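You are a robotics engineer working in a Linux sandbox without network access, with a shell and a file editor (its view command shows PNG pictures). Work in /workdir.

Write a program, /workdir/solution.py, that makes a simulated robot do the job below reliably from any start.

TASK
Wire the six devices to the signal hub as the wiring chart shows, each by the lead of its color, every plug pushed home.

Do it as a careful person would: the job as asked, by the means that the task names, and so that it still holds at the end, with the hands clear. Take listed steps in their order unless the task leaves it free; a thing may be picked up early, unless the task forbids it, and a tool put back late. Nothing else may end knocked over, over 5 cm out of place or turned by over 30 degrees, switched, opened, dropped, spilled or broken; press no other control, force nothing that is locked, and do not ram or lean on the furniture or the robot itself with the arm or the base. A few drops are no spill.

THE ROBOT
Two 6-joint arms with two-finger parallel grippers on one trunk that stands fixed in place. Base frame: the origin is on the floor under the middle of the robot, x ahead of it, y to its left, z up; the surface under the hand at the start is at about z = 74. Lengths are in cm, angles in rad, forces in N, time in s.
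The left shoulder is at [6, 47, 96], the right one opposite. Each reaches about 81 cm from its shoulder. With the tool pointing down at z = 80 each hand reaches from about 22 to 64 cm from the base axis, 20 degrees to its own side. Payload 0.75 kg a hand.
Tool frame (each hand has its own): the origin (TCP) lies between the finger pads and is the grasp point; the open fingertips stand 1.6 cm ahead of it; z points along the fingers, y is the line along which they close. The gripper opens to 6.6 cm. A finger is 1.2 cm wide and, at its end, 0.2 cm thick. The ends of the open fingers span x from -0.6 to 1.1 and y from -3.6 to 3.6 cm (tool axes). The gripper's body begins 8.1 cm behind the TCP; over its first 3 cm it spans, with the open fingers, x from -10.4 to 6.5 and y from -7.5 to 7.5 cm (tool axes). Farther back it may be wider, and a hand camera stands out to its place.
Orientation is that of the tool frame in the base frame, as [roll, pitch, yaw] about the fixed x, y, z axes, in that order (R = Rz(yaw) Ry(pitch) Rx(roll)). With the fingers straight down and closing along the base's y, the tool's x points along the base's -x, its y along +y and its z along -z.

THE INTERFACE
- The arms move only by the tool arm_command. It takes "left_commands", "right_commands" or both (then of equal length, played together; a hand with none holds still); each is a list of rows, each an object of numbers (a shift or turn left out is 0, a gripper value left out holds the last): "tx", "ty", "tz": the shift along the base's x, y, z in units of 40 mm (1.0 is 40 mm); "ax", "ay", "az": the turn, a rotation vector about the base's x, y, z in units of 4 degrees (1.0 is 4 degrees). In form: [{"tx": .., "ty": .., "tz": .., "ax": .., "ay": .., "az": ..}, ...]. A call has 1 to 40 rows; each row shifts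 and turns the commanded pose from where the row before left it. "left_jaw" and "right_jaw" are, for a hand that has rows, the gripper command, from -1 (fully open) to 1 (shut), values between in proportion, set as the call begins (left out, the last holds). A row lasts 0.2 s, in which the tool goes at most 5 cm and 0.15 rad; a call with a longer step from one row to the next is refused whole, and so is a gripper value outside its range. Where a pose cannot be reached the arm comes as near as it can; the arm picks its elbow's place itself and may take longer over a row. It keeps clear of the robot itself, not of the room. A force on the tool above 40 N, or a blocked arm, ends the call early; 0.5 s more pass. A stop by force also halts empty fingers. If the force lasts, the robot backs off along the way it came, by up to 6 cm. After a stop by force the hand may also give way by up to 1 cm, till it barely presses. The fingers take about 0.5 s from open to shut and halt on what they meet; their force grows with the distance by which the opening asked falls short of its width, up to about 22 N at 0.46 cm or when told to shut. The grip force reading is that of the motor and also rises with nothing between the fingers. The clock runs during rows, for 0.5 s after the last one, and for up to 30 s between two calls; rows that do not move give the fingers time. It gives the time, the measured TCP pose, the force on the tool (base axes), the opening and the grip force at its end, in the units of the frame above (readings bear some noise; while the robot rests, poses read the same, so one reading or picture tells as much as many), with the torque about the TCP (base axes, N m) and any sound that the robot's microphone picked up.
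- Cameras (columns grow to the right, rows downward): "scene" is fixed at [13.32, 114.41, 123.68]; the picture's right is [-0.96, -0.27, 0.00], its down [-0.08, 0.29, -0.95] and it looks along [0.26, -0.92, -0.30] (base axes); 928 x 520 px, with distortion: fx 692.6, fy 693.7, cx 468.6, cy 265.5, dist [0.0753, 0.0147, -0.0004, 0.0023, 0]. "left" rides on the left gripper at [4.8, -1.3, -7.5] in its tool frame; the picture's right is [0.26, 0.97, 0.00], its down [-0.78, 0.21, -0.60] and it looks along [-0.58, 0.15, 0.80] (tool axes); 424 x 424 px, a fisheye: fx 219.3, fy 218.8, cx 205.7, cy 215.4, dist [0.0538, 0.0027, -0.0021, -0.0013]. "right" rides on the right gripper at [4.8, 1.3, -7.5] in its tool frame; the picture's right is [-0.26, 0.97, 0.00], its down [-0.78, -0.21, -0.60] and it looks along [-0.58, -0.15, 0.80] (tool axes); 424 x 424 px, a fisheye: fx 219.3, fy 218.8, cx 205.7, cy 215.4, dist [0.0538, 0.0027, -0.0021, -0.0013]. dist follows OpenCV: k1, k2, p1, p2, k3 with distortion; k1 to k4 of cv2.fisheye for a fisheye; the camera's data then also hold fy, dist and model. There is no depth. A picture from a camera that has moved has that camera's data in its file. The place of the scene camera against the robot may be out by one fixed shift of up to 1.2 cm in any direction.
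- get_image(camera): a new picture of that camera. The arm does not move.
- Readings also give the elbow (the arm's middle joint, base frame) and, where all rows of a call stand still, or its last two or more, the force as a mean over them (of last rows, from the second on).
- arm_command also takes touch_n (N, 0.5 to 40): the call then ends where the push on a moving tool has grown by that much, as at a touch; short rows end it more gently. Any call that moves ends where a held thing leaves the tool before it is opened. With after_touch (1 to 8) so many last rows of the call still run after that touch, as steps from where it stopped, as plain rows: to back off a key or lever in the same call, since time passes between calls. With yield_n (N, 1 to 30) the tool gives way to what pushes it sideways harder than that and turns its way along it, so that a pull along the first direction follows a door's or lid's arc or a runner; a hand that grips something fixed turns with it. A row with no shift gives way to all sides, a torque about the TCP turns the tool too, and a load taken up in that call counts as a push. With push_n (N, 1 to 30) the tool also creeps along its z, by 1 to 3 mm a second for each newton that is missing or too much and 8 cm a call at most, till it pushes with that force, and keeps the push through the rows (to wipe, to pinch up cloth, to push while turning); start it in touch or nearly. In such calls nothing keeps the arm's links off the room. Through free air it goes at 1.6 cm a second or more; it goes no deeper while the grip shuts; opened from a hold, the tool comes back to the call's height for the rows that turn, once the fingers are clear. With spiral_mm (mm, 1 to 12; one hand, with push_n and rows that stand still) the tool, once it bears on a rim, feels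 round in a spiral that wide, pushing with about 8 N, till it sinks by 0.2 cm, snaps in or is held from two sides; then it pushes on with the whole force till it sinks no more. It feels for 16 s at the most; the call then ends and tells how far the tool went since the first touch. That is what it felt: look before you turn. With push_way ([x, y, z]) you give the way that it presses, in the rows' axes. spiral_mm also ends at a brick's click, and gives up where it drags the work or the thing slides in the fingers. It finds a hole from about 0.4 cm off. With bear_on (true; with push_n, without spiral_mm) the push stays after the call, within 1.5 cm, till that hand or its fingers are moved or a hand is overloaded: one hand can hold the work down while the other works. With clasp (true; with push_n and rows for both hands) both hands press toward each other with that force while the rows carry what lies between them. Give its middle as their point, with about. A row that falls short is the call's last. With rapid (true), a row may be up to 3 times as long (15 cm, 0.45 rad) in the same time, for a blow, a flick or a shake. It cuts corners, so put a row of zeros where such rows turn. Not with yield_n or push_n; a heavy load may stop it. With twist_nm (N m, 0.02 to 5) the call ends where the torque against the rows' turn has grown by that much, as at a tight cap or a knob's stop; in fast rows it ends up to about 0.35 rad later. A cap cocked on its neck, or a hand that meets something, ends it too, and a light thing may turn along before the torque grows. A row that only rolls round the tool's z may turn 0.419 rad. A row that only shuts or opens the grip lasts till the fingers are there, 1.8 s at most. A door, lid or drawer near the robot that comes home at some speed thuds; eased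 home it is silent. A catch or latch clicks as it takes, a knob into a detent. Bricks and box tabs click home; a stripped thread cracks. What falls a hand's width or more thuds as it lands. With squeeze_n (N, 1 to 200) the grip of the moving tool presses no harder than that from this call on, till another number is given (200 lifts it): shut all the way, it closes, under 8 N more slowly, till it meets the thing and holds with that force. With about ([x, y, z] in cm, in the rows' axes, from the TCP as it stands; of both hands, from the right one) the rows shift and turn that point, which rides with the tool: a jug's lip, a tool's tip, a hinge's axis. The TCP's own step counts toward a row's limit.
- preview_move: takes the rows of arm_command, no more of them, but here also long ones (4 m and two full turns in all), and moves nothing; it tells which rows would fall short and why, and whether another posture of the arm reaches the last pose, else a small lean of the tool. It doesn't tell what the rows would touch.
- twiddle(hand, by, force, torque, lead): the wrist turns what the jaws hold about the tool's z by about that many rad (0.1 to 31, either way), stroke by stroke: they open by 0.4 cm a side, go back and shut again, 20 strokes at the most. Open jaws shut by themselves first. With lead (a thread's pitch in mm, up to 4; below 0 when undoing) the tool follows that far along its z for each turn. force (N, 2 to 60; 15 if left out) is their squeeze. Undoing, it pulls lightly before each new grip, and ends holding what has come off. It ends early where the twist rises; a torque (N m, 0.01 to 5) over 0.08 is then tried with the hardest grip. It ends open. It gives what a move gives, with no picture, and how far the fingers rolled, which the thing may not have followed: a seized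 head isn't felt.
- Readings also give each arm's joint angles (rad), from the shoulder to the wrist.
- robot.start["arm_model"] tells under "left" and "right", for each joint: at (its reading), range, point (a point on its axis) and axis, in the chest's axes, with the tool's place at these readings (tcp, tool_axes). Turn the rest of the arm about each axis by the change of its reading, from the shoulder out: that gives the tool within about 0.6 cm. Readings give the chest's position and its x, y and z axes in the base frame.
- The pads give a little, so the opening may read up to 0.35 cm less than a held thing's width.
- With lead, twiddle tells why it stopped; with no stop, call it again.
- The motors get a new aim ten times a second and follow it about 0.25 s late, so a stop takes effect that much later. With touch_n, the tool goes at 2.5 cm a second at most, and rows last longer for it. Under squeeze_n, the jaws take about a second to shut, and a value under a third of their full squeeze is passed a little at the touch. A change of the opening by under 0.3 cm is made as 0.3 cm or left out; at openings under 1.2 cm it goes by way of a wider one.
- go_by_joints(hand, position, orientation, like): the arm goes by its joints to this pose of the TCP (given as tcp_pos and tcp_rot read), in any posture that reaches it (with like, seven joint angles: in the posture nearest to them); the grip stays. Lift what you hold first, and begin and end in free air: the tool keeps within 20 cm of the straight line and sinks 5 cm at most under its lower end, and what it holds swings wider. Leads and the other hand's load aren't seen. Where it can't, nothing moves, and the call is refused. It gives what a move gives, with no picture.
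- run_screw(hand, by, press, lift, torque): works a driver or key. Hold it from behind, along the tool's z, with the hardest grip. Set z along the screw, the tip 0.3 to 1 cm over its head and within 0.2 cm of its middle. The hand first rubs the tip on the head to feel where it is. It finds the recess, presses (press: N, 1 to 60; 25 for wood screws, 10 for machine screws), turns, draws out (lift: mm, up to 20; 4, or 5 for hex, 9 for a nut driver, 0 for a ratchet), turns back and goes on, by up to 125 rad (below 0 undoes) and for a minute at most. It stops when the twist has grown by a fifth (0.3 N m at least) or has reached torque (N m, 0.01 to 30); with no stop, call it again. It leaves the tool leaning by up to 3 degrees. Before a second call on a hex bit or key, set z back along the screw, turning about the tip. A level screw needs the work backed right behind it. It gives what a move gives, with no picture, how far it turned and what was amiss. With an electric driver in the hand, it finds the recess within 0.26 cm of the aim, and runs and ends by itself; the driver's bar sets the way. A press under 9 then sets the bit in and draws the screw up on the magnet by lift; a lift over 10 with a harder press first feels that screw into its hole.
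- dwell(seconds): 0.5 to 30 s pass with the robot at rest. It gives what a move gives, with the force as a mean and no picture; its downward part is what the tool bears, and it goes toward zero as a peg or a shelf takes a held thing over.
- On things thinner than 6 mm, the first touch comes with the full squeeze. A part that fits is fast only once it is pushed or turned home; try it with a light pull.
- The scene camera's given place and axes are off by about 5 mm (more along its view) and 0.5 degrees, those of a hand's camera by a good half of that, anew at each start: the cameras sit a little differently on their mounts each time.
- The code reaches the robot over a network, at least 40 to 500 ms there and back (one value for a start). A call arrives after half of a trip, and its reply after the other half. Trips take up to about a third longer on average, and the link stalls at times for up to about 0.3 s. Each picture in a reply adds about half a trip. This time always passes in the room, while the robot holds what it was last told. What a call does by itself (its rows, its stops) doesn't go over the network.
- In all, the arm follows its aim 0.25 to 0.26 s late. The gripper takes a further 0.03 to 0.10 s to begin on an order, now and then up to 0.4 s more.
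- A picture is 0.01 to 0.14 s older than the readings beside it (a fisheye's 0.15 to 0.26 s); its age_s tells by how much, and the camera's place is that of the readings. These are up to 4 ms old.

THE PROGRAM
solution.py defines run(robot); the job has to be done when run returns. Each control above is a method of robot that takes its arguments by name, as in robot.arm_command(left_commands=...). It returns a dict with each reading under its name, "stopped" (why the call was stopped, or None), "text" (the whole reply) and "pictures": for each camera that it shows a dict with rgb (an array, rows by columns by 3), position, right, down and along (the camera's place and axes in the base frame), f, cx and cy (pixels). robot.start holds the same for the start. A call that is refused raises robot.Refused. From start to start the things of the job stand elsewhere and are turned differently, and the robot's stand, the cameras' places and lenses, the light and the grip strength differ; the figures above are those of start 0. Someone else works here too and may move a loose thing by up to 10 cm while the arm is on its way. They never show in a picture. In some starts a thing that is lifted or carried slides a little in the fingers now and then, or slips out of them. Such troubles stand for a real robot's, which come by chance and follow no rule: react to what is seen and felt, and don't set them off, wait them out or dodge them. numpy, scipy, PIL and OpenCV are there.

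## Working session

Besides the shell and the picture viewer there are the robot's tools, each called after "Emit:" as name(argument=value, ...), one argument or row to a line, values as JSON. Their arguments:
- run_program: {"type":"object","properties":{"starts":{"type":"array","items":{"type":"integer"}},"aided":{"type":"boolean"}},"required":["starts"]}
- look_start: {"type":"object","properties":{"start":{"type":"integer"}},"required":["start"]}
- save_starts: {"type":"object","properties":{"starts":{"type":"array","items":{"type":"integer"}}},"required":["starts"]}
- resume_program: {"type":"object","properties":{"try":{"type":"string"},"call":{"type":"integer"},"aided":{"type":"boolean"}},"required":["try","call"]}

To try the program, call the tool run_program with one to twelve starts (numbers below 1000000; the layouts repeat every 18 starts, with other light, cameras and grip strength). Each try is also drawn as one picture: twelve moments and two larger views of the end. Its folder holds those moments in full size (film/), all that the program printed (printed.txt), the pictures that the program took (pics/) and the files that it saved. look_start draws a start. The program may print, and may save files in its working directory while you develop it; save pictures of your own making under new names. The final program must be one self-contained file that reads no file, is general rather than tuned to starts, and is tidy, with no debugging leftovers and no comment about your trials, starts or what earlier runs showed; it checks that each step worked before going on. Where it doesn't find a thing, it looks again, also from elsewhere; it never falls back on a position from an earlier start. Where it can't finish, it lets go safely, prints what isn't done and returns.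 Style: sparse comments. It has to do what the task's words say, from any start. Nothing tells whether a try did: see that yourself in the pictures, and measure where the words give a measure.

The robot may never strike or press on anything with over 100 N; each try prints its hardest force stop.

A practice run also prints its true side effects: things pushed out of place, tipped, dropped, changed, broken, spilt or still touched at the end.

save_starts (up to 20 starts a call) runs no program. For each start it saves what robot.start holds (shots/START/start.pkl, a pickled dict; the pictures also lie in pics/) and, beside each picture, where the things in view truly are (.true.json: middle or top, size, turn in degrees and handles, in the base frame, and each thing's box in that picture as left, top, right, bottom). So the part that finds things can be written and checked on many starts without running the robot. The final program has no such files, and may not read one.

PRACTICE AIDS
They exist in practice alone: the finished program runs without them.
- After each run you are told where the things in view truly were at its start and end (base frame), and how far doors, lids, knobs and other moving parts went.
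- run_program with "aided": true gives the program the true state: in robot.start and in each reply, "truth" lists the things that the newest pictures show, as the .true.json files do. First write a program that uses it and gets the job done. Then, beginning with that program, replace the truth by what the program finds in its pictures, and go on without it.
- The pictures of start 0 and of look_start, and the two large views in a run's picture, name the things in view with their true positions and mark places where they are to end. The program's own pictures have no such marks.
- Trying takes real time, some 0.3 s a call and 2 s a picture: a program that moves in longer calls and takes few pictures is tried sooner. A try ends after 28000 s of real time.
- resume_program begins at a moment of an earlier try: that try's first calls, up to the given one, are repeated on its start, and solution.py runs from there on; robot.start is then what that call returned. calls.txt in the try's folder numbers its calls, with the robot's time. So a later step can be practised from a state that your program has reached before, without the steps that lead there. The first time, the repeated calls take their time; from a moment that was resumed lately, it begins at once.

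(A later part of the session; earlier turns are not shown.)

```bash
cd /workdir && cat core.py
```

```text
import itertools

import cv2
import numpy as np
from scipy.spatial.transform import Rotation as Rot

# Panel frame: x into the sockets' face, y along the row to the left, z up from the socket row.
SOCKET_Y = np.array([32.5, 24.5, 16.5, 8.5, 5.1, 1.7, -1.7, -5.1, -8.5, -16.5, -24.5, -32.5])
IS_PORT = np.array([0] * 3 + [1] * 6 + [0] * 3)
SOCKETS = np.stack([np.where(IS_PORT, -0.08, -0.16), SOCKET_Y, np.zeros(12)], 1)
RAIL_HOLES = np.array([[-0.025, 1.27 * (i + 0.5), -3.92] for i in range(-28, 28)])
TABLE = -4.475
PANEL_GUESS = np.array([52.0, 0.0, 74.0 - TABLE])
DEG = np.pi / 180
# Tool frame, y measured outward from the pad: three edges of a finger, and its whole outline from the camera.
FINGER_EDGES = np.array([[[0.55, -0.04, 1.54], [-0.12, -0.06, 1.49]], [[-0.12, -0.06, 1.49], [-2.09, 0.48, -4.0]],
                         [[0.79, 0.25, 1.5], [1.49, 1.66, -1.9]]])
FINGER_HULL = np.array([[0.7, -0.05, 1.6], [-0.15, -0.06, 1.55], [-2.2, 0.45, -4.0], [-2.5, 0.8, -8.0], [1.6, 0.6, -4.0],
                        [0.8, 0.27, 1.55], [1.55, 1.7, -1.9], [1.6, 2.9, -3.0], [1.0, 4.2, -4.0], [1.0, 4.2, -8.0]])
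STIFFNESS = np.array([200.0, 170.0, 240.0, 60.0, 60.0, 30.0])
DEAD_BAND = np.array([4.8, 0.28, 8.7, 2.2, 2.0, 5.3]) * 1e-3
WRIST_TO_TCP = 20.0


class Failed(Exception):
    pass


def rotvec(v):
    return cv2.Rodrigues(np.asarray(v, float))[0]


def log_rot(m):
    return Rot.from_matrix(m).as_rotvec()


def level_frame(yaw, pitch=0.0, roll=0.0):
    return rotvec([0, 0, yaw]) @ rotvec([0, pitch, 0]) @ rotvec([roll, 0, 0])


def hand_frame(yaw, tilt, roll=0.0):
    """Tool axes with the fingers down and leaning forward by tilt along the heading yaw."""
    return level_frame(yaw, 0, roll) @ rotvec([0, -tilt, 0]) @ np.diag([-1.0, 1.0, -1.0])


def camera_axes(picture):
    return Rot.from_matrix(np.array([picture['right'], picture['down'], picture['along']]).T).as_matrix()


def wrap(a):
    return (a + np.pi) % (2 * np.pi) - np.pi


def solve(residuals, prior, start=None, rounds=8, scale=2.0):
    """Robust least squares with a zero-mean prior of the given spreads; gives the fit and its covariance."""
    prior = np.asarray(prior, float)
    x = np.zeros(len(prior)) if start is None else np.array(start, float)
    for _ in range(rounds):
        r = residuals(x)
        jac = np.stack([(residuals(x + 1e-5 * e) - r) / 1e-5 for e in np.eye(len(x))], 1)
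        w = 1 / (1 + (r / scale) ** 2)
        info = jac.T @ (jac * w[:, None]) + np.diag(prior ** -2.0)
        step = np.linalg.solve(info, jac.T @ (w * r) + x / prior ** 2)
        x = x - step
        if np.abs(step / prior).max() < 1e-3:
            break
    return x, np.linalg.inv(info)


class View:
    """A fisheye picture with the pose of the tool that carries the camera."""

    def __init__(self, picture, mount, tcp, axes, opening):
        self.rgb = np.asarray(picture['rgb'], np.float32)
        self.gray = self.rgb.mean(2)
        self.focal = np.array([picture['f'], picture['fy']])
        self.centre = np.array([picture['cx'], picture['cy']])
        self.dist = np.asarray(picture['dist'], float)
        self.mount, self.opening = mount, opening
        self.place(tcp, axes)
        self.mask_fingers()

    def place(self, tcp, axes):
        self.tcp, self.axes = tcp, axes
        self.eye, self.look = tcp + axes @ self.mount[0], axes @ self.mount[1]

    def bend(self, t):
        k = self.dist
        return 1 + t * t * (k[0] + t * t * (k[1] + t * t * (k[2] + t * t * k[3])))

    def project(self, points, nudge=None):
        eye, look = self.eye, self.look
        if nudge is not None:
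            turn = rotvec(nudge[3:])
            eye, look = self.tcp + nudge[:3] + turn @ (eye - self.tcp), turn @ look
        c = (np.asarray(points, float) - eye) @ look
        r = np.hypot(c[..., 0], c[..., 1]) + 1e-9
        t = np.minimum(np.arctan2(r, c[..., 2]), 1.6)
        return c[..., :2] * (t * self.bend(t) / r)[..., None] * self.focal + self.centre

    def rays(self, pixels):
        m = (np.asarray(pixels, float) - self.centre) / self.focal
        r = np.hypot(m[..., 0], m[..., 1]) + 1e-9
        t = r
        for _ in range(8):
            t = r / self.bend(t)
        return np.concatenate([m * (np.sin(t) / r)[..., None], np.cos(t)[..., None]], -1) @ self.look.T

    def inside(self, pixels, margin=3):
        size = np.array(self.gray.shape[::-1]) - 1
        return (((pixels > margin) & (pixels < size - margin)).all(-1)
                & (np.linalg.norm(pixels - self.centre, axis=-1) < 1.13 * self.focal[0] - margin))

    def sample(self, pixels, image=None, mode=cv2.INTER_CUBIC):
        uv = pixels.astype(np.float32)
        return cv2.remap(self.gray if image is None else image, uv[..., 0], uv[..., 1], mode)

    def finger_points(self, points, side):
        return self.tcp + (points * [1, side, 1] + [0, side * self.opening / 2, 0]) @ self.axes.T

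    def mask_fingers(self):
        mask = np.zeros(self.gray.shape, np.uint8)
        for side in (-1, 1):
            outline = self.project(self.finger_points(FINGER_HULL, side))
            cv2.fillConvexPoly(mask, cv2.convexHull(outline.round().astype(np.int32)), 1)
        self.fingers = cv2.dilate(mask, np.ones((3, 3)))

    def clear(self, pixels, margin=3):
        u, v = np.moveaxis(np.clip(pixels.round().astype(int), 0, np.array(self.gray.shape[::-1]) - 1), -1, 0)
        return self.inside(pixels, margin) & (self.fingers[v, u] == 0)

    def nudge(self, v):
        self.place(self.tcp + v[:3], rotvec(v[3:]) @ self.axes)


def find_edges(view, image, points, normals, reach):
    """For each outline point the nearby step down (in colour, any step) across it: pixel, direction, height."""
    pixels = view.project(points)
    way = view.project(points + 0.02 * normals) - pixels
    way /= np.linalg.norm(way, axis=1, keepdims=True)
    along = np.stack([-way[:, 1], way[:, 0]], 1)
    steps = np.arange(-reach - 1.5, reach + 1.6, 0.5)
    lines = pixels[:, None] + steps[None, :, None] * way[:, None]
    profile = np.mean([view.sample(lines + s * along[:, None], image) for s in (-1, 0, 1)], 0)
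    drop = profile[:, :-4] - profile[:, 4:]
    if drop.ndim == 3:
        drop = np.linalg.norm(drop, axis=2)
    steps = steps[2:-2]
    peak = (drop[:, 1:-1] >= drop[:, :-2]) & (drop[:, 1:-1] >= drop[:, 2:])
    best = np.argmax(peak * drop[:, 1:-1] * np.exp(-0.5 * (steps[1:-1] / reach) ** 2), 1) + 1
    rows = np.arange(len(points))
    a, b, c = drop[rows, best - 1], drop[rows, best], drop[rows, best + 1]
    offset = steps[best] + 0.5 * np.clip((a - c) / (2 * (a - 2 * b + c) - 1e-6), -1, 1)
    return pixels + offset[:, None] * way, way, b * peak[rows, best - 1] * view.inside(pixels)


def fit_mount(view):
    """The camera's true place on the gripper, from where it sees the fingers' edges."""
    spans = [(a, b, np.linspace(0.1, 0.9, n)[:, None]) for (a, b), n in zip(FINGER_EDGES, (5, 14, 14))]
    points, ahead, inner = (np.vstack([view.finger_points(p, side) for side in (-1, 1)]) for p in (
        np.vstack([a + t * (b - a) for a, b, t in spans]), np.vstack([b + 0 * t for a, b, t in spans]),
        np.tile([0, 0.9, -1], (33, 1))))
    image, start, fits = -60 * np.log(view.gray + 15), (view.tcp, view.axes), []
    for guess in (0, -0.6, 0.6):
        x = np.r_[guess * view.look[:, 2], 0, 0, 0]
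        for reach in (12, 8, 5, 3, 2, 1.5):
            view.nudge(x)
            normals = np.cross(ahead - points, points - view.eye)
            normals *= np.sign(((points - inner) * normals).sum(1))[:, None] / np.linalg.norm(normals, axis=1)[:, None]
            edges, way, height = find_edges(view, image, points, normals, reach)
            view.place(*start)
            weight = np.clip(height / 15, 0, 1)
            x, _ = solve(lambda v: ((view.project(points, v) - edges) * way).sum(1) * weight / (0.2 * reach),
                         [0.3] * 3 + [0.004] * 3, x, rounds=4, scale=1)
        fits.append((np.mean((np.abs(((view.project(points, x) - edges) * way).sum(1)) < 0.5) & (weight > 0.3)), x))
    share, x = max(fits, key=lambda f: f[0])
    view.nudge(x)
    mount = start[1].T @ (view.eye - start[0]), start[1].T @ view.look
    view.place(*start)
    return mount, share


def face_grid(centre, half_y, half_z, per_cm):
    ny, nz = int(round(half_y * per_cm)), int(round(half_z * per_cm))
    z, y = np.meshgrid(-np.arange(-nz, nz + 1) / per_cm, -np.arange(-ny, ny + 1) / per_cm, indexing='ij')
    return np.stack([np.zeros_like(y), y, z], -1) + centre


def disc_template(radii, shades, per_cm):
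    n = int(np.ceil(radii[-1] * per_cm))
    r = np.hypot(*np.mgrid[-n:n + 1, -n:n + 1]) / per_cm
    t = np.full_like(r, shades[-1])
    for radius, shade in list(zip(radii, shades))[-2::-1]:
        w = np.clip((radius - r) * per_cm / 1.5 + 0.5, 0, 1)
        t = t * (1 - w) + shade * w
    return t.astype(np.float32)


PER_CM = 16
DOT = disc_template([0.3, 0.9], [0, 1], PER_CM)
RING = disc_template([0.3, 0.78, 1.1], [0, 1, 0.2], PER_CM)
EYE = disc_template([0.3, 0.55], [0, 1], PER_CM)
HOLE = disc_template([0.2, 0.42], [0, 1], PER_CM)


def find_marks(view, template, centre, half_y, half_z, least, contrast):
    """Places on the panel's face near centre that look like the template: rows of y, z, likeness."""
    half = template.shape[0] // 2 / PER_CM
    pixels = view.project(face_grid(centre, half_y + half, half_z + half, PER_CM))
    image = view.sample(pixels)
    like = cv2.matchTemplate(image, template, cv2.TM_CCOEFF_NORMED)
    flat = template - template.mean()
    depth = cv2.matchTemplate(image, flat / (flat ** 2).sum(), cv2.TM_CCORR)
    unseen = cv2.matchTemplate((~view.clear(pixels)).astype(np.float32), np.ones_like(template), cv2.TM_CCORR)
    peak = (like == cv2.dilate(like, np.ones((7, 7)))) & (like > least) & (depth > contrast) & (unseen < 0.5)
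    found = []
    for i, j in np.argwhere(peak[1:-1, 1:-1]) + 1:
        di, dj = [(a - c) / (2 * (a - 2 * like[i, j] + c) - 1e-9)
                  for a, c in ((like[i - 1, j], like[i + 1, j]), (like[i, j - 1], like[i, j + 1]))]
        found.append([centre[1] - (j + dj - like.shape[1] // 2) / PER_CM,
                      centre[2] - (i + di - like.shape[0] // 2) / PER_CM, like[i, j]])
    return np.array(found).reshape(-1, 3)


def match_row(marks):
    """The largest set of marks (y, z, likeness, is a port) that fits the socket row: {socket: mark}."""
    best, best_score = {}, 0
    for a, b in itertools.combinations(range(len(marks)), 2):
        dy, dz = marks[a, :2] - marks[b, :2]
        if abs(dy) < 2.2 or abs(dz / dy) > 0.4:
            continue
        for i, j in itertools.chain(zip(range(11), range(1, 12)), zip(range(1, 12), range(11))):
            if (IS_PORT[i] != marks[a, 3] or IS_PORT[j] != marks[b, 3] or abs(marks[a, 0] - SOCKET_Y[i]) > 18
                    or not 0.6 < dy / (SOCKET_Y[i] - SOCKET_Y[j]) < 1.6):
                continue
            row = {i: a, j: b}
            for n in sorted(set(range(12)) - {i, j}, key=lambda n: abs(SOCKET_Y[n] - SOCKET_Y[i])):
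                near = sorted(row, key=lambda m: abs(SOCKET_Y[m] - SOCKET_Y[n]))[:3]
                y = np.polyval(np.polyfit(SOCKET_Y[near], marks[[row[m] for m in near], 0], 1), SOCKET_Y[n])
                z = np.polyval(np.polyfit(*marks[list(row.values()), :2].T, 1), y)
                gap = abs(SOCKET_Y[near[0]] - SOCKET_Y[n])
                miss = np.hypot((marks[:, 0] - y) / (0.3 + 0.2 * gap), (marks[:, 1] - z) / (0.2 + 0.03 * gap))
                miss[marks[:, 3] != IS_PORT[n]] = 9
                if miss.min() < 1 and miss.argmin() not in row.values():
                    row[n] = miss.argmin()
            if len(row) > best_score:
                best, best_score = row, len(row)
    return best


def first_fix(view):
    """Finds the socket row anywhere ahead; gives the nudge that brings the view's pose onto the panel frame."""
    marks = np.vstack([np.c_[m, np.full(len(m), kind)] for kind, m in enumerate(
        find_marks(view, t, np.zeros(3), 50, 11, 0.68, 25) for t in (DOT, RING))])
    row = match_row(marks)
    if len(row) < 7 or len(set(IS_PORT[list(row)])) < 2:
        return None
    points = SOCKETS[list(row)]
    pixels = view.project(np.c_[np.zeros(len(row)), marks[list(row.values()), :2]])
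    x, _ = solve(lambda v: (view.project(points, v) - pixels).ravel() / 0.3, [8, 8, 0.6, 0.15, 0.15, 0.15], rounds=25)
    return x if np.median(np.linalg.norm(view.project(points, x) - pixels, axis=1)) < 0.6 else None


def panel_fix(view, prior, empty):
    """The nudge that fits the view to the empty sockets and the rail's holes, the surest marks first."""
    marks = [(i, SOCKETS[i], RING if IS_PORT[i] else DOT, 0.75, 25, 0.2) for i in empty]
    marks += [(-1, p, HOLE, 0.68, 12, 0.4) for p in RAIL_HOLES]
    marks = [m for m in marks if np.linalg.norm(m[1] - view.eye) < (33 if m[0] < 0 else 45)
             and abs(m[1][1] - view.eye[1]) < -2.2 * view.eye[0] and view.clear(view.project(m[1]), 0)]
    start, root = (view.tcp, view.axes), np.linalg.cholesky(prior)
    x, cov, seen = np.zeros(6), prior, []

    def window(point):
        sight = point - view.eye
        on_face = ((np.eye(3) - np.outer(sight / sight[0], [1, 0, 0]))[1:]
                   @ np.c_[np.eye(3), np.cross(np.eye(3), point - view.tcp).T])
        return 2.5 * np.sqrt(np.diag(on_face @ cov @ on_face.T)) + 0.15

    while marks:
        doubt = np.array([window(m[1])[0] / (0.8 if m[3] <= 0.7 else 3.0) for m in marks])
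        if doubt.min() > 1:
            break
        now = doubt <= max(0.6, np.sort(doubt)[:3].max() * (doubt.min() > 0.6))
        for n in np.flatnonzero(now):
            index, point, template, least, contrast, noise = marks[n]
            size = window(point)
            wide = index >= 0 and size.max() >= 0.7
            found = find_marks(view, template if wide or index < 0 else EYE, point, *size, least, contrast)
            if len(found):
                cost = (((found[:, :2] - point[1:]) / size) ** 2).sum(1) - 5 * found[:, 2]
                seen.append((index, point, view.project(np.r_[point[0], found[cost.argmin(), :2]]), noise))
            elif wide and least > 0.7:
                marks[n], now[n] = (index, point, template, 0.7, contrast, noise), False
        marks = list(itertools.compress(marks, ~now))
        if seen:
            points, pixels, noise = (np.array([s[k] for s in seen]) for k in (1, 2, 3))
            view.place(*start)
            x, cov = solve(lambda v: ((view.project(points, root @ v) - pixels) / noise[:, None]).ravel(), np.ones(6), x)
            cov = root @ cov @ root.T
            view.nudge(root @ x)
    good = [s[0] for s in seen if np.linalg.norm(view.project(s[1]) - s[2]) < 3 * s[3]]
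    view.place(*start)
    sockets = [i for i in good if i >= 0]
    return dict(sockets=sockets, holes=len(good) - len(sockets), cov=cov, nudge=root @ x, surprise=np.linalg.norm(x),
                sound=len(good) + 3 * len(sockets) >= 7 and len(good) > 0.6 * len(seen))


class Chain:
    """Kinematics of one arm in the base frame."""

    def __init__(self, model, chest):
        self.used = [i for i, (low, high) in enumerate(model['range']) if high > low]
        self.at, self.range = np.array(model['at'])[self.used], np.array(model['range'])[self.used]
        self.points = np.array(model['point'])[self.used] + chest
        self.axes = np.array(model['axis'])[self.used]
        self.axes /= np.linalg.norm(self.axes, axis=1, keepdims=True)
        self.tcp = np.array(model['tcp']) + chest
        self.tool = Rot.from_matrix(np.array(model['tool_axes']).T).as_matrix()

    def forward(self, q):
        turn, shift, axes, points = np.eye(3), np.zeros(3), [], []
        for axis, point, angle in zip(self.axes, self.points, q - self.at):
            axes.append(turn @ axis)
            points.append(turn @ point + shift)
            step = rotvec(axis * angle)
            turn, shift = turn @ step, shift + turn @ (point - step @ point)
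        tcp, axes = turn @ self.tcp + shift, np.array(axes)
        return tcp, turn @ self.tool, np.vstack([np.cross(axes, tcp - np.array(points)).T, axes.T])

    def inverse(self, tcp, tool, q):
        weight = np.array([1, 1, 1, 20, 20, 20])
        for _ in range(40):
            p, r, jac = self.forward(q)
            miss = np.r_[tcp - p, log_rot(tool @ r.T)] * weight
            if np.linalg.norm(miss) < 3e-3:
                break
            jac = jac * weight[:, None]
            step = np.linalg.solve(jac.T @ jac + 0.05 * np.eye(6), jac.T @ miss)
            q = q + step * min(1, 0.5 / np.abs(step).max())
            q[2] = max(q[2], 0.45)
        return q, np.linalg.norm(miss)


def eased(length, speed):
    """Shares of a way that slow down at its end, so that the soft joints do not swing past."""
    pieces = [0.25]
    while sum(pieces) < length:
        pieces.append(min(2 * pieces[-1], speed))
    return np.cumsum(pieces[::-1]) / sum(pieces)


class Arm:
    """One arm, posed in the panel frame.

    A Kalman filter holds what the readings lack: the joints' offsets, the panel's shift and turn, and a local rest.
    """
    LOCAL = np.array([0.1] * 3 + [0.3 * DEG] * 3)

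    def __init__(self, robot, side):
        start = robot.start
        self.robot, self.side, self.sign = robot, side, 1 if side == 'left' else -1
        self.chain = Chain(start['arm_model'][side], np.array(start['chest position']))
        self.state = np.zeros(18)
        self.cov = np.diag(np.r_[np.array([1, 0.5, 0.7, 3.5, 2.5, 2.5]) * DEG, 8, 8, 0.35, 0.003, 0.003, 0.05,
                                 self.LOCAL] ** 2)
        self.lead, self.heard = np.zeros(6), ''
        self.read(start)
        picture = start['pictures'][side]
        self.given_mount = (self.read_axes.T @ (picture['position'] - self.read_tcp),
                            self.read_axes.T @ camera_axes(picture))
        self.mount, self.mount_share = fit_mount(View(picture, self.given_mount, np.zeros(3), np.eye(3), self.opening))

    def read(self, reply):
        self.q = np.array(reply[self.side + '_joint angles'])[self.chain.used]
        self.opening = reply[self.side + '_opening']
        self.force = np.array(reply[self.side + '_force'])
        self.heard += reply.get('heard') or ''
        self.note(np.array(reply[self.side + '_tcp_pos']), Rot.from_euler('xyz', reply[self.side + '_tcp_rot']).as_matrix())

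    def note(self, read_tcp, read_axes):
        self.read_tcp, self.read_axes = read_tcp, read_axes
        p, r, _ = self.chain.forward(self.q)
        self.mismatch = read_tcp - p - PANEL_GUESS, read_axes @ r.T

    def pose(self, q=None):
        p, r, _ = self.chain.forward((self.q if q is None else q) + self.state[:6])
        turn = rotvec(self.state[9:12])
        return (turn @ (p + self.mismatch[0] + self.state[6:9]) + self.state[12:15],
                rotvec(self.state[15:]) @ turn @ self.mismatch[1] @ r)

    def joints_for(self, tcp, axes):
        """Joint angles for a pose, always with the wrist bent to the same side; None where it is out of reach."""
        turn = rotvec(self.state[9:12])
        p = turn.T @ (tcp - self.state[12:15]) - self.state[6:9] - self.mismatch[0]
        r = self.mismatch[1].T @ turn.T @ rotvec(-self.state[15:]) @ axes
        q, miss = self.chain.inverse(p, r, self.q + self.state[:6])
        if q[4] < self.state[4]:
            q[3:] = q[3:] * [1, -1, 1] + [np.pi, 0, np.pi]
        q = np.r_[q[:3], wrap(q[3:])] - self.state[:6]
        return q if miss < 0.3 else None

    def ease(self, poses):
        """How far these neighbouring poses keep from the joints' limits and from a straight wrist."""
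        joints = [self.joints_for(*pose) for pose in poses]
        if any(q is None for q in joints):
            return -1
        joints = np.array(joints)
        room = np.minimum(joints - self.chain.range[:, 0], self.chain.range[:, 1] - joints)
        return min(room[:, 3::2].min(), 4 * room.min(), joints[:, 4].min(), 1.5 - np.ptp(joints[:, 3::2], axis=0).max())

    def look(self):
        picture = self.robot.get_image(camera=self.side)['pictures'][self.side]
        axes = camera_axes(picture) @ self.given_mount[1].T
        self.note(picture['position'] - axes @ self.given_mount[0], axes)
        return View(picture, self.mount, *self.pose(), self.opening)

    def sensitivity(self):
        panel = np.eye(6)
        panel[:3, 3:] = np.cross(np.eye(3), self.pose()[0]).T
        return np.c_[self.chain.forward(self.q + self.state[:6])[2], panel, np.eye(6)]

    def learn(self, view, nudge, cov):
        """Takes in a fix of the view's pose, and moves the view there."""
        h = self.sensitivity()
        prior = h @ self.cov @ h.T
        gain = self.cov @ h.T @ np.linalg.inv(prior)
        view.nudge(nudge)
        for _ in range(4):
            tcp, axes = self.pose()
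            self.state += gain @ np.r_[view.tcp - tcp, log_rot(view.axes @ axes.T)]
        rest = np.eye(18) - gain @ h
        self.cov = rest @ self.cov @ rest.T + gain @ cov @ gain.T

    def see(self, empty, view=None):
        view, h = view or self.look(), self.sensitivity()
        view.fix = panel_fix(view, h @ self.cov @ h.T, empty)
        if view.fix['sound']:
            self.learn(view, view.fix['nudge'], view.fix['cov'])
        return view

    def moved(self, reply):
        before = self.q
        self.read(reply)
        keep = np.exp(-np.linalg.norm((self.q - before) * [3, 3, 3, 1, 1, 1]) - 0.02)
        fade = np.r_[np.ones(12), np.full(6, keep)]
        self.state *= fade
        self.cov = self.cov * np.outer(fade, fade) + np.diag(np.r_[np.zeros(12), (1 - keep ** 2) * self.LOCAL ** 2])
        if reply['stopped']:
            self.lead = np.zeros(6)
        return reply

    def command(self, rows, opening=None, **options):
        if opening is not None:
            options[self.side + '_jaw'] = float(np.clip(1 - opening / 3.3, -1, 1))
        return self.moved(self.robot.arm_command(**{self.side + '_commands': rows}, **options))

    def go_by_joints(self, q):
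        tcp, axes, _ = self.chain.forward(q)
        like = np.zeros(7)
        like[self.chain.used] = q
        self.lead = np.zeros(6)
        try:
            return self.moved(self.robot.go_by_joints(
                hand=self.side, position=(tcp + self.mismatch[0] + PANEL_GUESS).tolist(), like=like.tolist(),
                orientation=Rot.from_matrix(self.mismatch[1] @ axes).as_euler('xyz').tolist()))
        except self.robot.Refused as refusal:
            raise Failed(str(refusal)) from None

    def way(self, q0, q1, shares):
        """Joint angles along a straight line of the TCP; the wrist turns evenly and stays bent while it swings."""
        p0, p1 = self.chain.forward(q0)[0], self.chain.forward(q1)[0]
        for share in shares:
            q = q0 + share * (q1 - q0)
            q[4] += max(min(0.45, 0.4 * abs(q1[3] - q0[3])) - q[4], 0) * abs(np.sin(np.pi * share)) ** 0.5
            for _ in range(3):
                p, _, jac = self.chain.forward(q)
                jac = jac[:3, :3]
                q[:3] += np.linalg.solve(jac.T @ jac + 4 * np.eye(3), jac.T @ (p0 + share * (p1 - p0) - p))
            yield q

    def move(self, tcp, axes, **options):
        q = self.joints_for(tcp, axes)
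        if q is None:
            raise Failed('out of reach')
        if self.q[4] < 0.03 and np.abs(q - self.q).max() > 1:
            self.go_by_joints(np.r_[self.q[:3], q[3], 0.4, self.q[5] + self.q[3] - q[3]])
        return self.follow(q, **options)

    def follow(self, q1, speed=3.0, force=None, **options):
        """Goes to joint angles, leading each joint by its friction and by what the wanted force bends it."""
        q0 = self.q
        (p0, r0, _), (p1, r1, jac) = self.chain.forward(q0), self.chain.forward(q1)
        length = max(np.linalg.norm(p1 - p0), speed / 0.1 * np.linalg.norm(log_rot(r1 @ r0.T)),
                     speed / 0.16 * np.abs(q1 - q0).max(), 0.3 * (force is not None))
        far = np.linalg.norm(p1 - p0) > 4 or np.abs(q1 - q0).max() > 0.5
        shares = eased(length, speed)
        path = [q0] + list(self.way(q0, q1, shares))
        rates = q1 - (path[-min(4, len(path))] if far else q0)
        band = DEAD_BAND.copy()
        band[1] *= np.linalg.norm((p1 - WRIST_TO_TCP * r1[:, 2] - self.chain.points[1])[:2])
        lead = np.where(np.abs(rates) > 5e-4, np.sign(rates) * band, np.clip(self.lead, -band, band))
        if force is not None:
            lead = lead + jac[:3].T @ force / 100 / STIFFNESS
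        aims = [self.chain.forward(q + self.lead + s * (lead - self.lead))[:2] for q, s in zip(path, np.r_[0, shares])]
        rows = []
        for (pa, ra), (pb, rb) in zip(aims, aims[1:]):
            step = np.r_[(pb - pa) / 4, log_rot(rb @ ra.T) / DEG / 4]
            count = int(max(np.linalg.norm(step[:3]) / 1.2, np.linalg.norm(step[3:]) / 2.1)) + 1
            rows += [dict(zip(('tx', 'ty', 'tz', 'ax', 'ay', 'az'), map(float, step / count)))] * count
        for first in range(0, len(rows), 40):
            reply = self.command(rows[first:first + 40], **options)
            if reply['stopped']:
                return reply
        short = q1 - self.q
        if np.linalg.norm((jac @ short) * [1, 1, 1, 15, 15, 15]) > 2.8 or np.abs(short).max() > 0.4:
            self.lead = np.zeros(6)
        elif force is None:
            doubt = np.where(np.abs(self.q - q0) > 2e-3, 1.0 if far else 0.6, 0.0)
            self.lead = lead + short - doubt * np.clip(short, *np.array([-1, 1]) * (0.03 if far else 0.006))
        else:
            self.lead = lead + short
        return reply
```

```bash
cd /workdir && cat plugs.py chart.py; cat t18.py; cat rep.sh; cat build.py
```

```text
from core import *
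from scipy import ndimage

# Plug frame: origin in the middle of the body, x toward the pin.
BODY = np.array([1.575, 0.735, 0.735])
ROUNDING = 0.24
SLEEVE = [1.2, 0.5, 0.27]
TIP = BODY[0] + 1.0
HOMES = np.c_[np.full(12, -1.7), SOCKETS[:, 1:]]
EDGE_SHRINK = 0.22
COLOURS = {'red': (1, -0.5, -0.5), 'yellow': (0.5, 0.5, -1), 'green': (-0.5, 1, -0.5), 'blue': (-0.5, -0.5, 1),
           'white': (1 / 3, 1 / 3, 1 / 3), 'black': (-1 / 3, -1 / 3, -1 / 3)}


def crosses_box(eye, points, half):
    way = points - eye
    with np.errstate(divide='ignore', invalid='ignore'):
        a, b = (-half - eye) / way, (half - eye) / way
    return np.minimum(a, b).max(1) < np.maximum(a, b).min(1)


def plug_outline(eye, step=0.17):
    """Points on a plug's outline as seen from eye, with their outward normals, all in the plug frame."""
    core = BODY - ROUNDING
    points, normals = [], []
    for a in range(3):
        b, c = (a + 1) % 3, (a + 2) % 3
        for sb, sc in itertools.product((-1, 1), repeat=2):
            if (sb * eye[b] > core[b]) == (sc * eye[c] > core[c]):
                continue
            corner = np.zeros(3)
            corner[b], corner[c] = sb * core[b], sc * core[c]
            normal = np.cross(np.eye(3)[a], corner - eye)
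            normal *= np.sign(normal @ corner) / np.linalg.norm(normal)
            length = 2 * core[a] * np.linalg.norm((corner - eye)[[b, c]]) / np.linalg.norm(corner - eye)
            for t in np.linspace(-0.92, 0.92, int(length / step) + 2) * core[a]:
                points.append(corner + ROUNDING * normal + t * np.eye(3)[a])
                normals.append(normal)
    points, normals = np.array(points), np.array(normals)
    length, wide, narrow = SLEEVE
    t = np.linspace(0, 3.0, 16)
    spine = np.c_[-BODY[0] - t, 0 * t, 0 * t] - eye
    way = (points - eye) / np.linalg.norm(points - eye, axis=1, keepdims=True)
    gap = np.linalg.norm(np.cross(way[:, None], spine[None]), axis=2) - np.interp(t, [0, length], [wide, narrow])
    clear = gap.min(1) > 0.08
    points, normals = list(points[clear]), list(normals[clear])
    slope = (wide - narrow) / length
    across = np.hypot(eye[1], eye[2])
    opening = (wide + slope * (eye[0] + BODY[0])) / across
    if abs(opening) < 0.95:
        for side in (-1, 1):
            angle = np.arctan2(eye[2], eye[1]) + side * np.arccos(opening)
            out = np.array([0, np.cos(angle), np.sin(angle)])
            for t in np.linspace(0.1, length - 0.1, 6):
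                point = np.array([-BODY[0] - t, 0, 0]) + (wide - slope * t) * out
                if not crosses_box(eye, point[None], BODY)[0]:
                    points.append(point)
                    normals.append((out - [slope, 0, 0]) / np.hypot(1, slope))
    return np.array(points), np.array(normals)


def behind_pad(view, points):
    eye, points = view.mount[0], (points - view.tcp) @ view.axes
    pad = np.sign(eye[1]) * view.opening / 2
    x, _, z = (eye + (points - eye) * ((pad - eye[1]) / (points[:, 1] - eye[1] + 1e-6))[:, None]).T
    return (np.abs(x - 0.25 + 0.09 * (1.6 - z)) < 0.65 + 0.25 * (1.6 - z)) & (z < 1.75) & (z > -7)


def fit_plug(view, colour, centre, axes, roll, prior, reaches=(4, 2.5, 1.5, 1.5), held=False):
    """Fits the outline; prior gives the spreads of shift and turn along the axes, which leave out the plug's roll."""
    image = view.rgb @ np.float32(COLOURS[colour])
    if held and colour in ('black', 'white'):
        image = np.log(view.rgb + 10)
        warmth = cv2.GaussianBlur(image[..., 0] - image[..., 2], (0, 0), 1.2) * (colour == 'white')
        image = np.dstack([40 * image, 240 * warmth])
    x = np.zeros(6)

    def posed(v):
        return centre + axes @ v[:3], axes @ rotvec(v[3:] * [0, 1, 1]) @ rotvec([roll + v[3], 0, 0])

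    for reach in reaches:
        p, r = posed(x)
        points, normals = plug_outline(r.T @ (view.eye - p))
        edges, way, height = find_edges(view, image, p + points @ r.T, normals @ r.T, reach)
        if held:
            glossy = (normals @ r.T @ view.axes)[:, 1] * np.sign(view.mount[0][1]) > 0.7
            seen = ~behind_pad(view, p + points @ r.T) & ~(glossy & (points[:, 0] > -BODY[0]))
        else:
            seen = view.clear(view.project(p + points @ r.T))
        weight = np.clip((height - 4) / 10, 0, 1) * seen

        def misses(v):
            p, r = posed(v)
            return ((view.project(p + points @ r.T) - edges) * way).sum(1) - EDGE_SHRINK

        x, _ = solve(lambda v: weight * misses(v) / (0.2 * reach), prior, x, rounds=4, scale=1.5)
    good = (np.abs(misses(x)) < 0.7) & (weight > 0.3)
    return dict(colour=colour, centre=posed(x)[0], axes=axes @ rotvec(x[3:] * [0, 1, 1]), roll=roll + x[3],
                good=good, points=points @ rotvec([roll + x[3], 0, 0]).T,  # debug
                hidden=1 - seen.mean(), share=good.sum() / max(seen.sum(), (0.3 if held else 0.6) * len(seen)))


CHROMA = {'red': (0.75, -0.33, -0.43), 'yellow': (0.62, 0.42, -1.04), 'green': (-0.36, 0.42, -0.06),
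          'blue': (-0.44, -0.04, 0.48)}
MAP_PER_CM = 5
MAP = np.stack(np.meshgrid(np.arange(-34, 5, 1 / MAP_PER_CM), np.arange(-56, 56, 1 / MAP_PER_CM), [TABLE + 0.8],
                           indexing='ij'), -1)[:, :, 0]
BARE = (MAP[..., 0] < -0.5) | (np.abs(MAP[..., 1]) > 36.5)
# The cords of a plugged lead hang in the air, sinking from the sockets to the table.
SAG = np.dstack([MAP[..., :2], np.interp(MAP[..., 0], [-18, -5.5], [TABLE + 0.3, 0])])
LYING = TABLE + BODY[2]
FLAT, ANY_LIE = [0.4, 0.4, 0.08, 0.02, 0.03, 0.15], [0.4, 0.4, 0.4, 0.25, 0.2, 0.15]
SEATED = [0.3, 0.05, 0.05, 0.2, 0.03, 0.03]
CLEAR = 0.68
LEVEL, PROPPED = [(0, 0)], list(itertools.product((-15, 0, 20, 40, 60), (-30, 0, 30)))


def heading(axes):
    return np.arctan2(axes[1, 0], axes[0, 0])


def dip(axes):
    """How far a plug points down; small angles count as none."""
    angle = -np.arcsin(axes[2, 0])
    return angle * (abs(angle) > 8 * DEG)


def on_map(layer, points):
    cells = (np.asarray(points)[..., :2] - MAP[0, 0, :2]) * MAP_PER_CM
    return ndimage.map_coordinates(layer, np.moveaxis(cells, -1, 0), order=1, mode='nearest')


def colour_maps(view):
    """How much each spot of the table looks like each lead's colour, judged against the bare table round it."""
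    pixels = view.project(MAP)
    seen = BARE & view.clear(pixels) & (np.linalg.norm(MAP - view.eye, axis=-1) < 2.6 * (view.eye[2] - TABLE) + 4)
    image = np.log(np.maximum(view.sample(pixels, view.rgb), 0) + 8)
    image -= np.median(image[seen], 0) if seen.any() else 0
    light = image.mean(2)
    chroma = image - light[..., None]
    grey = np.clip(2 - np.linalg.norm(chroma, axis=2) / 0.14, 0, 1)
    weight = (seen * (grey > 0.9)).astype(np.float32)
    for spread in (0.6, 0.25, 0.1):
        ground = (cv2.GaussianBlur(light * weight, (0, 0), 1.8 * MAP_PER_CM)
                  / (cv2.GaussianBlur(weight, (0, 0), 1.8 * MAP_PER_CM) + 1e-4))
        weight = (seen * (grey > 0.9) / (1 + ((light - ground) / spread) ** 4)).astype(np.float32)
    maps = {'white': np.clip((light - ground) / 0.15, 0, 1) * grey, 'black': np.clip((ground - light) / 0.6, 0, 1) * grey}
    for colour, way in CHROMA.items():
        share = chroma @ np.float32(way) / np.dot(way, way)
        cosine = share * np.linalg.norm(way) / (np.linalg.norm(chroma, axis=2) + 1e-6)
        maps[colour] = np.clip(share / 0.55, 0, 1) * np.clip((cosine - 0.78) / 0.1, 0, 1)
    return {c: (m * seen).astype(np.float32) for c, m in maps.items()}, seen


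def long_parts(layer):
    """Where a colour map shows a lead, without specks and short shadows."""
    mask = cv2.morphologyEx(layer, cv2.MORPH_OPEN, np.ones((2, 2))) > 0.4
    _, labels, boxes, _ = cv2.connectedComponentsWithStats(cv2.dilate(mask.astype(np.uint8), np.ones((3, 3))))
    return mask & (np.hypot(boxes[:, 2], boxes[:, 3]) > 6 * MAP_PER_CM)[labels]


def along_sight(view, points, z=MAP[0, 0, 2]):
    return view.eye + (points - view.eye) * (z - view.eye[2]) / (points[..., 2:] - view.eye[2])


def seek_plug(view, colour, spot, lies):
    """Poses of a plug that rests near a spot, ranked by the strength of the outline and the cord behind it."""
    image = cv2.GaussianBlur(view.rgb @ np.float32(COLOURS[colour]), (0, 0), 0.8)
    shifts = np.array([[a, b, 0] for a in np.arange(-1.2, 1.3, 0.2) for b in np.arange(-0.6, 0.7, 0.15)])
    poses = []
    for (pitch, roll), yaw in itertools.product(np.array(lies) * DEG, np.arange(-180, 180, 12) * DEG):
        rolled = level_frame(yaw, pitch, roll)
        height = max(np.abs(rolled[2]) @ (BODY - ROUNDING) + ROUNDING, TIP * np.sin(pitch) + 0.15)
        middle = along_sight(view, spot, TABLE + height)
        centres = middle + shifts @ level_frame(yaw).T
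        points, normals = plug_outline(rolled.T @ (view.eye - middle), 0.33)
        inner, outer = (view.sample(view.project(centres[:, None] + (points + s * normals) @ rolled.T), image, cv2.INTER_LINEAR)
                        for s in (-0.17, 0.17))
        edge = np.tanh((inner - outer) / 15).mean(1)
        pose = dict(colour=colour, centre=centres[edge.argmax()], axes=level_frame(yaw, pitch), roll=roll)
        poses.append((edge.max() + 0.2 * cord_behind(view, pose), edge.max(), pose))
    return sorted(poses, key=lambda p: -p[0])


def cord_behind(view, plug):
    tail = np.array([[[a, b, 0] for a in (2.6, 3.1, 3.6, 4.1)] for b in (-0.3, 0, 0.3)]) @ plug['axes'].T
    behind, ahead = (on_map(view.maps[plug['colour']], along_sight(view, plug['centre'] + s * tail)).max(0).mean()
                     for s in (-1, 1))
    return behind - ahead


def rate_plug(view, pose, prior, edge=1.0):
    """Fits a plug from a rough pose; its worth tells how surely it is one, and lies so."""
    plug = fit_plug(view, pose['colour'], pose['centre'], pose['axes'], pose['roll'], prior, (3, 2, 1.5, 1.5))
    middle = np.array([[a, b, 0] for a in np.linspace(-1.1, 1.1, 5) for b in (-0.3, 0, 0.3)]) @ plug['axes'].T
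    fill = on_map(view.maps[plug['colour']], along_sight(view, plug['centre'] + middle)).mean()
    plug['worth'] = (plug['share'] * min(fill / 0.7, 1) * min(edge / 0.8, 1) - 0.6 * plug['hidden']
                     - 0.1 * (1 - cord_behind(view, plug)) - 0.1 * (prior is ANY_LIE))
    plug['range'] = np.linalg.norm(plug['centre'] - view.eye)
    return plug


def plug_fits(view, colour, spot, lies):
    poses = seek_plug(view, colour, spot, lies)
    trials = [(poses[0], FLAT), (poses[0], ANY_LIE)] if lies is LEVEL else [(pose, ANY_LIE) for pose in poses[:8]]
    return [rate_plug(view, pose, prior, edge) for (_, edge, pose), prior in trials]


def find_plugs(view, colour, lies, where):
    """Loose plugs of a colour within the masked part of the table, the clearest first."""
    disc = cv2.getStructuringElement(cv2.MORPH_ELLIPSE, (7, 7)).astype(np.float32)
    solid = cv2.filter2D(view.maps[colour], -1, disc / disc.sum())
    peaks, found = cv2.GaussianBlur(solid, (0, 0), 3) * (solid > 0.62) * where, []
    while peaks.max() > 0 and len(found) < (8 if lies is LEVEL else 3):
        spot = MAP.reshape(-1, 3)[peaks.argmax()]
        peaks[np.linalg.norm(MAP - spot, axis=-1) < 1.3] = 0
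        found.append(max(plug_fits(view, colour, spot, lies), key=lambda f: f['worth']))
        if found[-1]['worth'] > 0.5:
            peaks[covered(view, found[-1]['centre'], found[-1]['axes'])] = 0
    return distinct(found)


def covered(view, centre, axes):
    """The part of the table that a plug hides."""
    ends = (along_sight(view, centre + np.outer([-2.6, 1.6], axes[:, 0])) - MAP[0, 0])[:, 1::-1] * MAP_PER_CM
    mask = np.zeros(MAP.shape[:2], np.uint8)
    return cv2.line(mask, *map(tuple, ends.round().astype(int).tolist()), 1, round(2.4 * MAP_PER_CM)) > 0


def distinct(plugs):
    kept = []
    for plug in sorted(plugs, key=lambda p: p['range'] / 200 - p['worth']):
        gaps = [np.abs((plug['centre'] - k['centre']) @ k['axes'])[:2] for k in kept]
        if all((gap > [2.2, 1.1]).any() for gap in gaps):
            kept.append(plug)
    return kept
from plugs import *
from scipy.optimize import linear_sum_assignment, minimize

# Board frame: u to the right, v up the leaning board.
BOARD_LEAN = 30 * DEG
ROW_V = 23.0 - 3.45 * np.arange(6)
NAME_U, NAME_WIDTH = -10.8, 11.8
BAR_U, BAR_DROP = 9.5, 0.73
DIGIT_U, DIGIT_HEIGHT = 16.85, 1.9
BAR_TINTS = {'red': (-0.35, -1.3, -1.35), 'yellow': (-0.1, -0.2, -1.15), 'green': (-1.25, -0.6, -1.1),
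             'blue': (-1.3, -0.9, -0.3), 'white': (0, 0, 0), 'black': (-1.5, -1.5, -1.5)}


def on_board(board, u, v):
    x, y, yaw = board
    return np.stack([0 * u, -u, v], -1) @ level_frame(yaw, BOARD_LEAN).T + [x, y, TABLE]


def board_grid(board, u, v, half_u, half_v):
    _, du, dv = np.moveaxis(face_grid(np.zeros(3), half_u, half_v, PER_CM), -1, 0)
    return on_board(board, u - du, v + dv)


def find_board(views):
    """Place and turn of the chart, by the pattern of its boxes, bars and dark fields."""
    v, u = np.mgrid[2:30:0.25, -18.5:20.5:0.25]
    row = np.abs(v[..., None] - ROW_V).min(-1)
    bar = np.abs(v[..., None] - ROW_V + BAR_DROP).min(-1)
    shade = np.select([(row < 1.5) & (np.abs(u - DIGIT_U) < 2.9), (bar < 0.4) & (np.abs(u - 5) < 9),
                       (row < 0.65) & (np.abs(u - NAME_U) < 5.9), (np.abs(v - 28.6) < 1.1) & (np.abs(u + 5) < 12.4)],
                      [0.15, 0.5, 0.65, 0.55], 1.0)

    def unlikeness(board, step):
        model, total = cv2.GaussianBlur(shade, (0, 0), 0.5 * step)[::step, ::step], 0
        for view in views:
            pixels = view.project(on_board(board, u[::step, ::step], v[::step, ::step]))
            seen = view.clear(pixels)
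            if seen.mean() > 0.3:
                total -= np.corrcoef(view.sample(pixels, mode=cv2.INTER_LINEAR)[seen], model[seen])[0, 1]
        return total / len(views)

    guesses = itertools.product(np.arange(6.0, 21), np.arange(-20.0, 24, 2), np.arange(-16, 17, 4) * DEG)
    fits = [minimize(unlikeness, guess, (1,), 'Nelder-Mead', options=dict(
        initial_simplex=guess + np.diag([0.5, 0.5, 0.03], -1)[:, :3], xatol=0.01, fatol=1e-3))
        for guess in sorted(guesses, key=lambda g: unlikeness(g, 3))[:5]]
    return min(fits, key=lambda f: f.fun).x


def patches(views, points):
    """Pictures of a grid of points from the views that show them all, the nearest first."""
    views = sorted(views, key=lambda v: np.linalg.norm(points.mean((0, 1)) - v.eye))
    return [v.sample(v.project(points), v.rgb) for v in views if v.clear(v.project(points)).all()]


def label_grids(socket):
    """Where a port's number, or the two lines of a device's name, are printed."""
    places = [(1.75, 0.9, 0.8)] if IS_PORT[socket] else [(2.77, 2.65, 0.6), (1.47, 2.65, 0.6)]
    return [face_grid(SOCKETS[socket] + [0, 0, z], half_y, half_z, PER_CM) for z, half_y, half_z in places]


def label_template(socket, views):
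    """A socket's label as it would look on the chart."""
    lines = [patches(views, grid) for grid in label_grids(socket)]
    if not all(lines):
        return None
    lines = [line[0].mean(2) for line in lines]
    if IS_PORT[socket]:
        scale = DIGIT_HEIGHT / 1.2
        return cv2.resize(lines[0], None, fx=scale, fy=scale)
    words = []
    for line in lines:
        line = line / np.percentile(line, 75)
        ink = np.flatnonzero(line[3:-3].min(0) <= 0.5 * (1 + line[3:-3].min()))
        words.append(np.pad(line[:, ink[0]:ink[-1] + 1], ((0, 0), (3, 3)), constant_values=1))
    name = np.hstack(words)
    scale = min(NAME_WIDTH * PER_CM / (name.shape[1] - 6), 2.2)
    return cv2.resize(name, None, fx=scale, fy=scale)


def text_likeness(field, templates):
    def strokes(image):
        return image - cv2.GaussianBlur(image, (0, 0), 4)

    return [0 if t is None else cv2.matchTemplate(strokes(field.mean(2)), strokes(cv2.GaussianBlur(t, (0, 0), 1.5)),
                                                  cv2.TM_CCOEFF_NORMED).max() for t in templates]


def bar_likeness(field, tints):
    shades = np.log(np.maximum(field, 0).mean(1) + 8)
    shades -= np.percentile(shades, 90, axis=0)
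    middle = shades[len(shades) // 2 - 2:len(shades) // 2 + 3].mean(0)
    return np.exp(-np.linalg.norm(middle - np.array(tints), axis=1))


def read_chart(chart_views, label_views):
    """Each lead's two sockets, by matching the chart's rows to the printed labels; also how clear the reading is."""
    board = find_board(chart_views)
    devices, ports = np.flatnonzero(IS_PORT == 0), np.flatnonzero(IS_PORT)

    def column(likeness, models, u, drop, *size):
        rows = [patches(chart_views, board_grid(board, u, v - drop, *size)) for v in ROW_V]
        return [np.mean([likeness(field, models) for field in fields] or [np.zeros(6)], 0) for fields in rows]

    tables = [column(bar_likeness, list(BAR_TINTS.values()), BAR_U, BAR_DROP, 1.5, 1.0),
              column(text_likeness, [label_template(s, label_views) for s in devices], NAME_U, 0, 6.8, 1.6),
              column(text_likeness, [label_template(s, label_views) for s in ports], DIGIT_U, 0, 2.0, 1.6)]
    columns, margins = [], []
    for table in np.array(tables):
        columns.append(linear_sum_assignment(-table)[1])
        table = table[:, columns[-1]]
        swaps = np.diag(table) + np.diag(table)[:, None] - table - table.T
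        margins.append(min((swaps + np.eye(6)).min(), np.diag(table).min() - 0.3))
    read_chart.debug = board, tables, margins  # debug
    return {list(BAR_TINTS)[c]: (int(devices[d]), int(ports[p])) for c, d, p in zip(*columns)}, min(margins)
import dbg,pickle,job
from job import *
j=job.Job.__new__(job.Job); j.empty={2}; j.hands=[]
for d in pickle.load(open('runs/028_start49/hands.pkl','rb')):
    h=Hand.__new__(Hand); h.__dict__.update(d); j.hands.append(h)
for x in (-2.2,-2.7,-3.2,-4,-5):
  for pitch in (-15,0,10,20,40,60):
    row=[]
    for yaw in (-90,-45,-20,0,21,45,90,135,180):
        p=dict(centre=np.array([x,19.7,LYING+0.02*max(pitch,0)]),axes=level_frame(yaw*DEG,pitch*DEG))
        g=j.direct_grip(p,2); o=j.grip_for(p,lambda t:j.hands,OTHER_GRIPS)
        row.append('D' if g else 'o' if o else '.')
    print(x,pitch,''.join(row),end=' | ')
  print()
#!/bin/bash
# rep.sh RUN : one line per action
for d in runs/$1_start*; do echo "--- $d"; python3 - $d <<'P'
import sys,re
out=[]
for l in open(sys.argv[1]+'/log.txt'):
    w=l.replace('[',' ').replace(']',' ').split()
    if l.startswith('===='): out.append('%s %s(%.0f,%.0f)>%s@%s'%(w[1][0],w[2],float(w[3]),float(w[4]),w[6],w[7]+('' if w[8]=='0' else '/'+w[8])))
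    elif l.startswith('CHART'): out.append('chart'+('' if all(k in l for k in ("'yellow': (0, 3)","'black': (1, 5)","'red': (2, 4)","'white': (9, 6)","'blue': (10, 8)","'green': (11, 7)")) else ' WRONG')+' '+' '.join(w[-3:]))
    elif not out: continue
    elif l.startswith('FAILED'): out[-1]+=' !!'+l.strip()[6:70]
    elif w[:1]==['slide']: out[-1]+=' slide%s,%s'%tuple(w[1:3])
    elif w[:1]==['hoist']: out[-1]+=' ^'+w[3]
    elif w[:1]==['spiral']: out[-1]+=' sp'+('*' if 'snap' in l else '')
    elif w[:1]==['push'] and 'snap' in l: out[-1]+=' p'+w[1]+'*'
    elif w[:1]==['seat']: out[-1]+=' ok'
    elif w[:1]==['CHECK']: out.append('%s:%s'%(w[1],w[3]))
    elif w[:1]==['AGAIN']: out[-1]+=' again '+w[3]
    elif w[:1]==['firm'] and len(w)>8: out[-1]+=' FIRMSTOP'
    elif w[:2]==['lay','spot']: out[-1]+=' lay'+re.sub(r'\s+','',re.search(r'\[(.*?)\]',l).group(0))
    elif l.startswith(('END','Traceback')) or re.match(r'\S*(Error|Failed|Refused)',l): out.append(l.strip()[:150])
print('; '.join(o for o in out if not re.fullmatch(r'\d+:\S+',o)))
P
done
import re,ast,sys
HEAD='''"""Wires six devices to a signal hub as the wiring chart shows.

The hand cameras find the socket row, which then serves as the frame for all poses and corrects the arms' readings.
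The chart is read by matching its rows to the printed labels. Lead by lead, each plug is found, gripped, lined up,
felt into its socket and pushed home; at the end every socket is looked at again.
"""
import itertools

import cv2
import numpy as np
from scipy import ndimage
from scipy.optimize import linear_sum_assignment, minimize
from scipy.spatial.transform import Rotation as Rot

'''
parts=[]
for f in ('core','plugs','chart','skills','job'):
    s=open(f+'.py').read()
    s=s.replace('def log(*words):\n    pass\n\n\n','')
    L=[l for l in s.split('\n') if not re.match(r'(from \S+ import|import )',l) and not l.lstrip().startswith('log(') and not l.endswith('# debug')]
    parts.append('\n'.join(L).strip('\n'))
s=HEAD+'\n\n\n'.join(parts)+'\n'
s=s.replace('self.mount, self.mount_share = fit_mount','self.mount = fit_mount').replace('return mount, share','return mount').replace('share, x = max(fits, key=lambda f: f[0])','_, x = max(fits, key=lambda f: f[0])')
tree=ast.parse(s); L=s.split('\n')
for n in ast.walk(tree):
    if isinstance(n,ast.ExceptHandler) and n.name and not any(isinstance(m,ast.Name) and m.id==n.name for m in ast.walk(n)):
        L[n.lineno-1]=L[n.lineno-1].replace(' as '+n.name,'')
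s='\n'.join(L); ast.parse(s)
open(sys.argv[1] if len(sys.argv)>1 else 'solution.py','w').write(s)
print(len(L),'lines; long:',[i+1 for i,l in enumerate(L) if len(l)>130], 'log' if re.search(r'(?<![._\w])log\(',s) else '')
```

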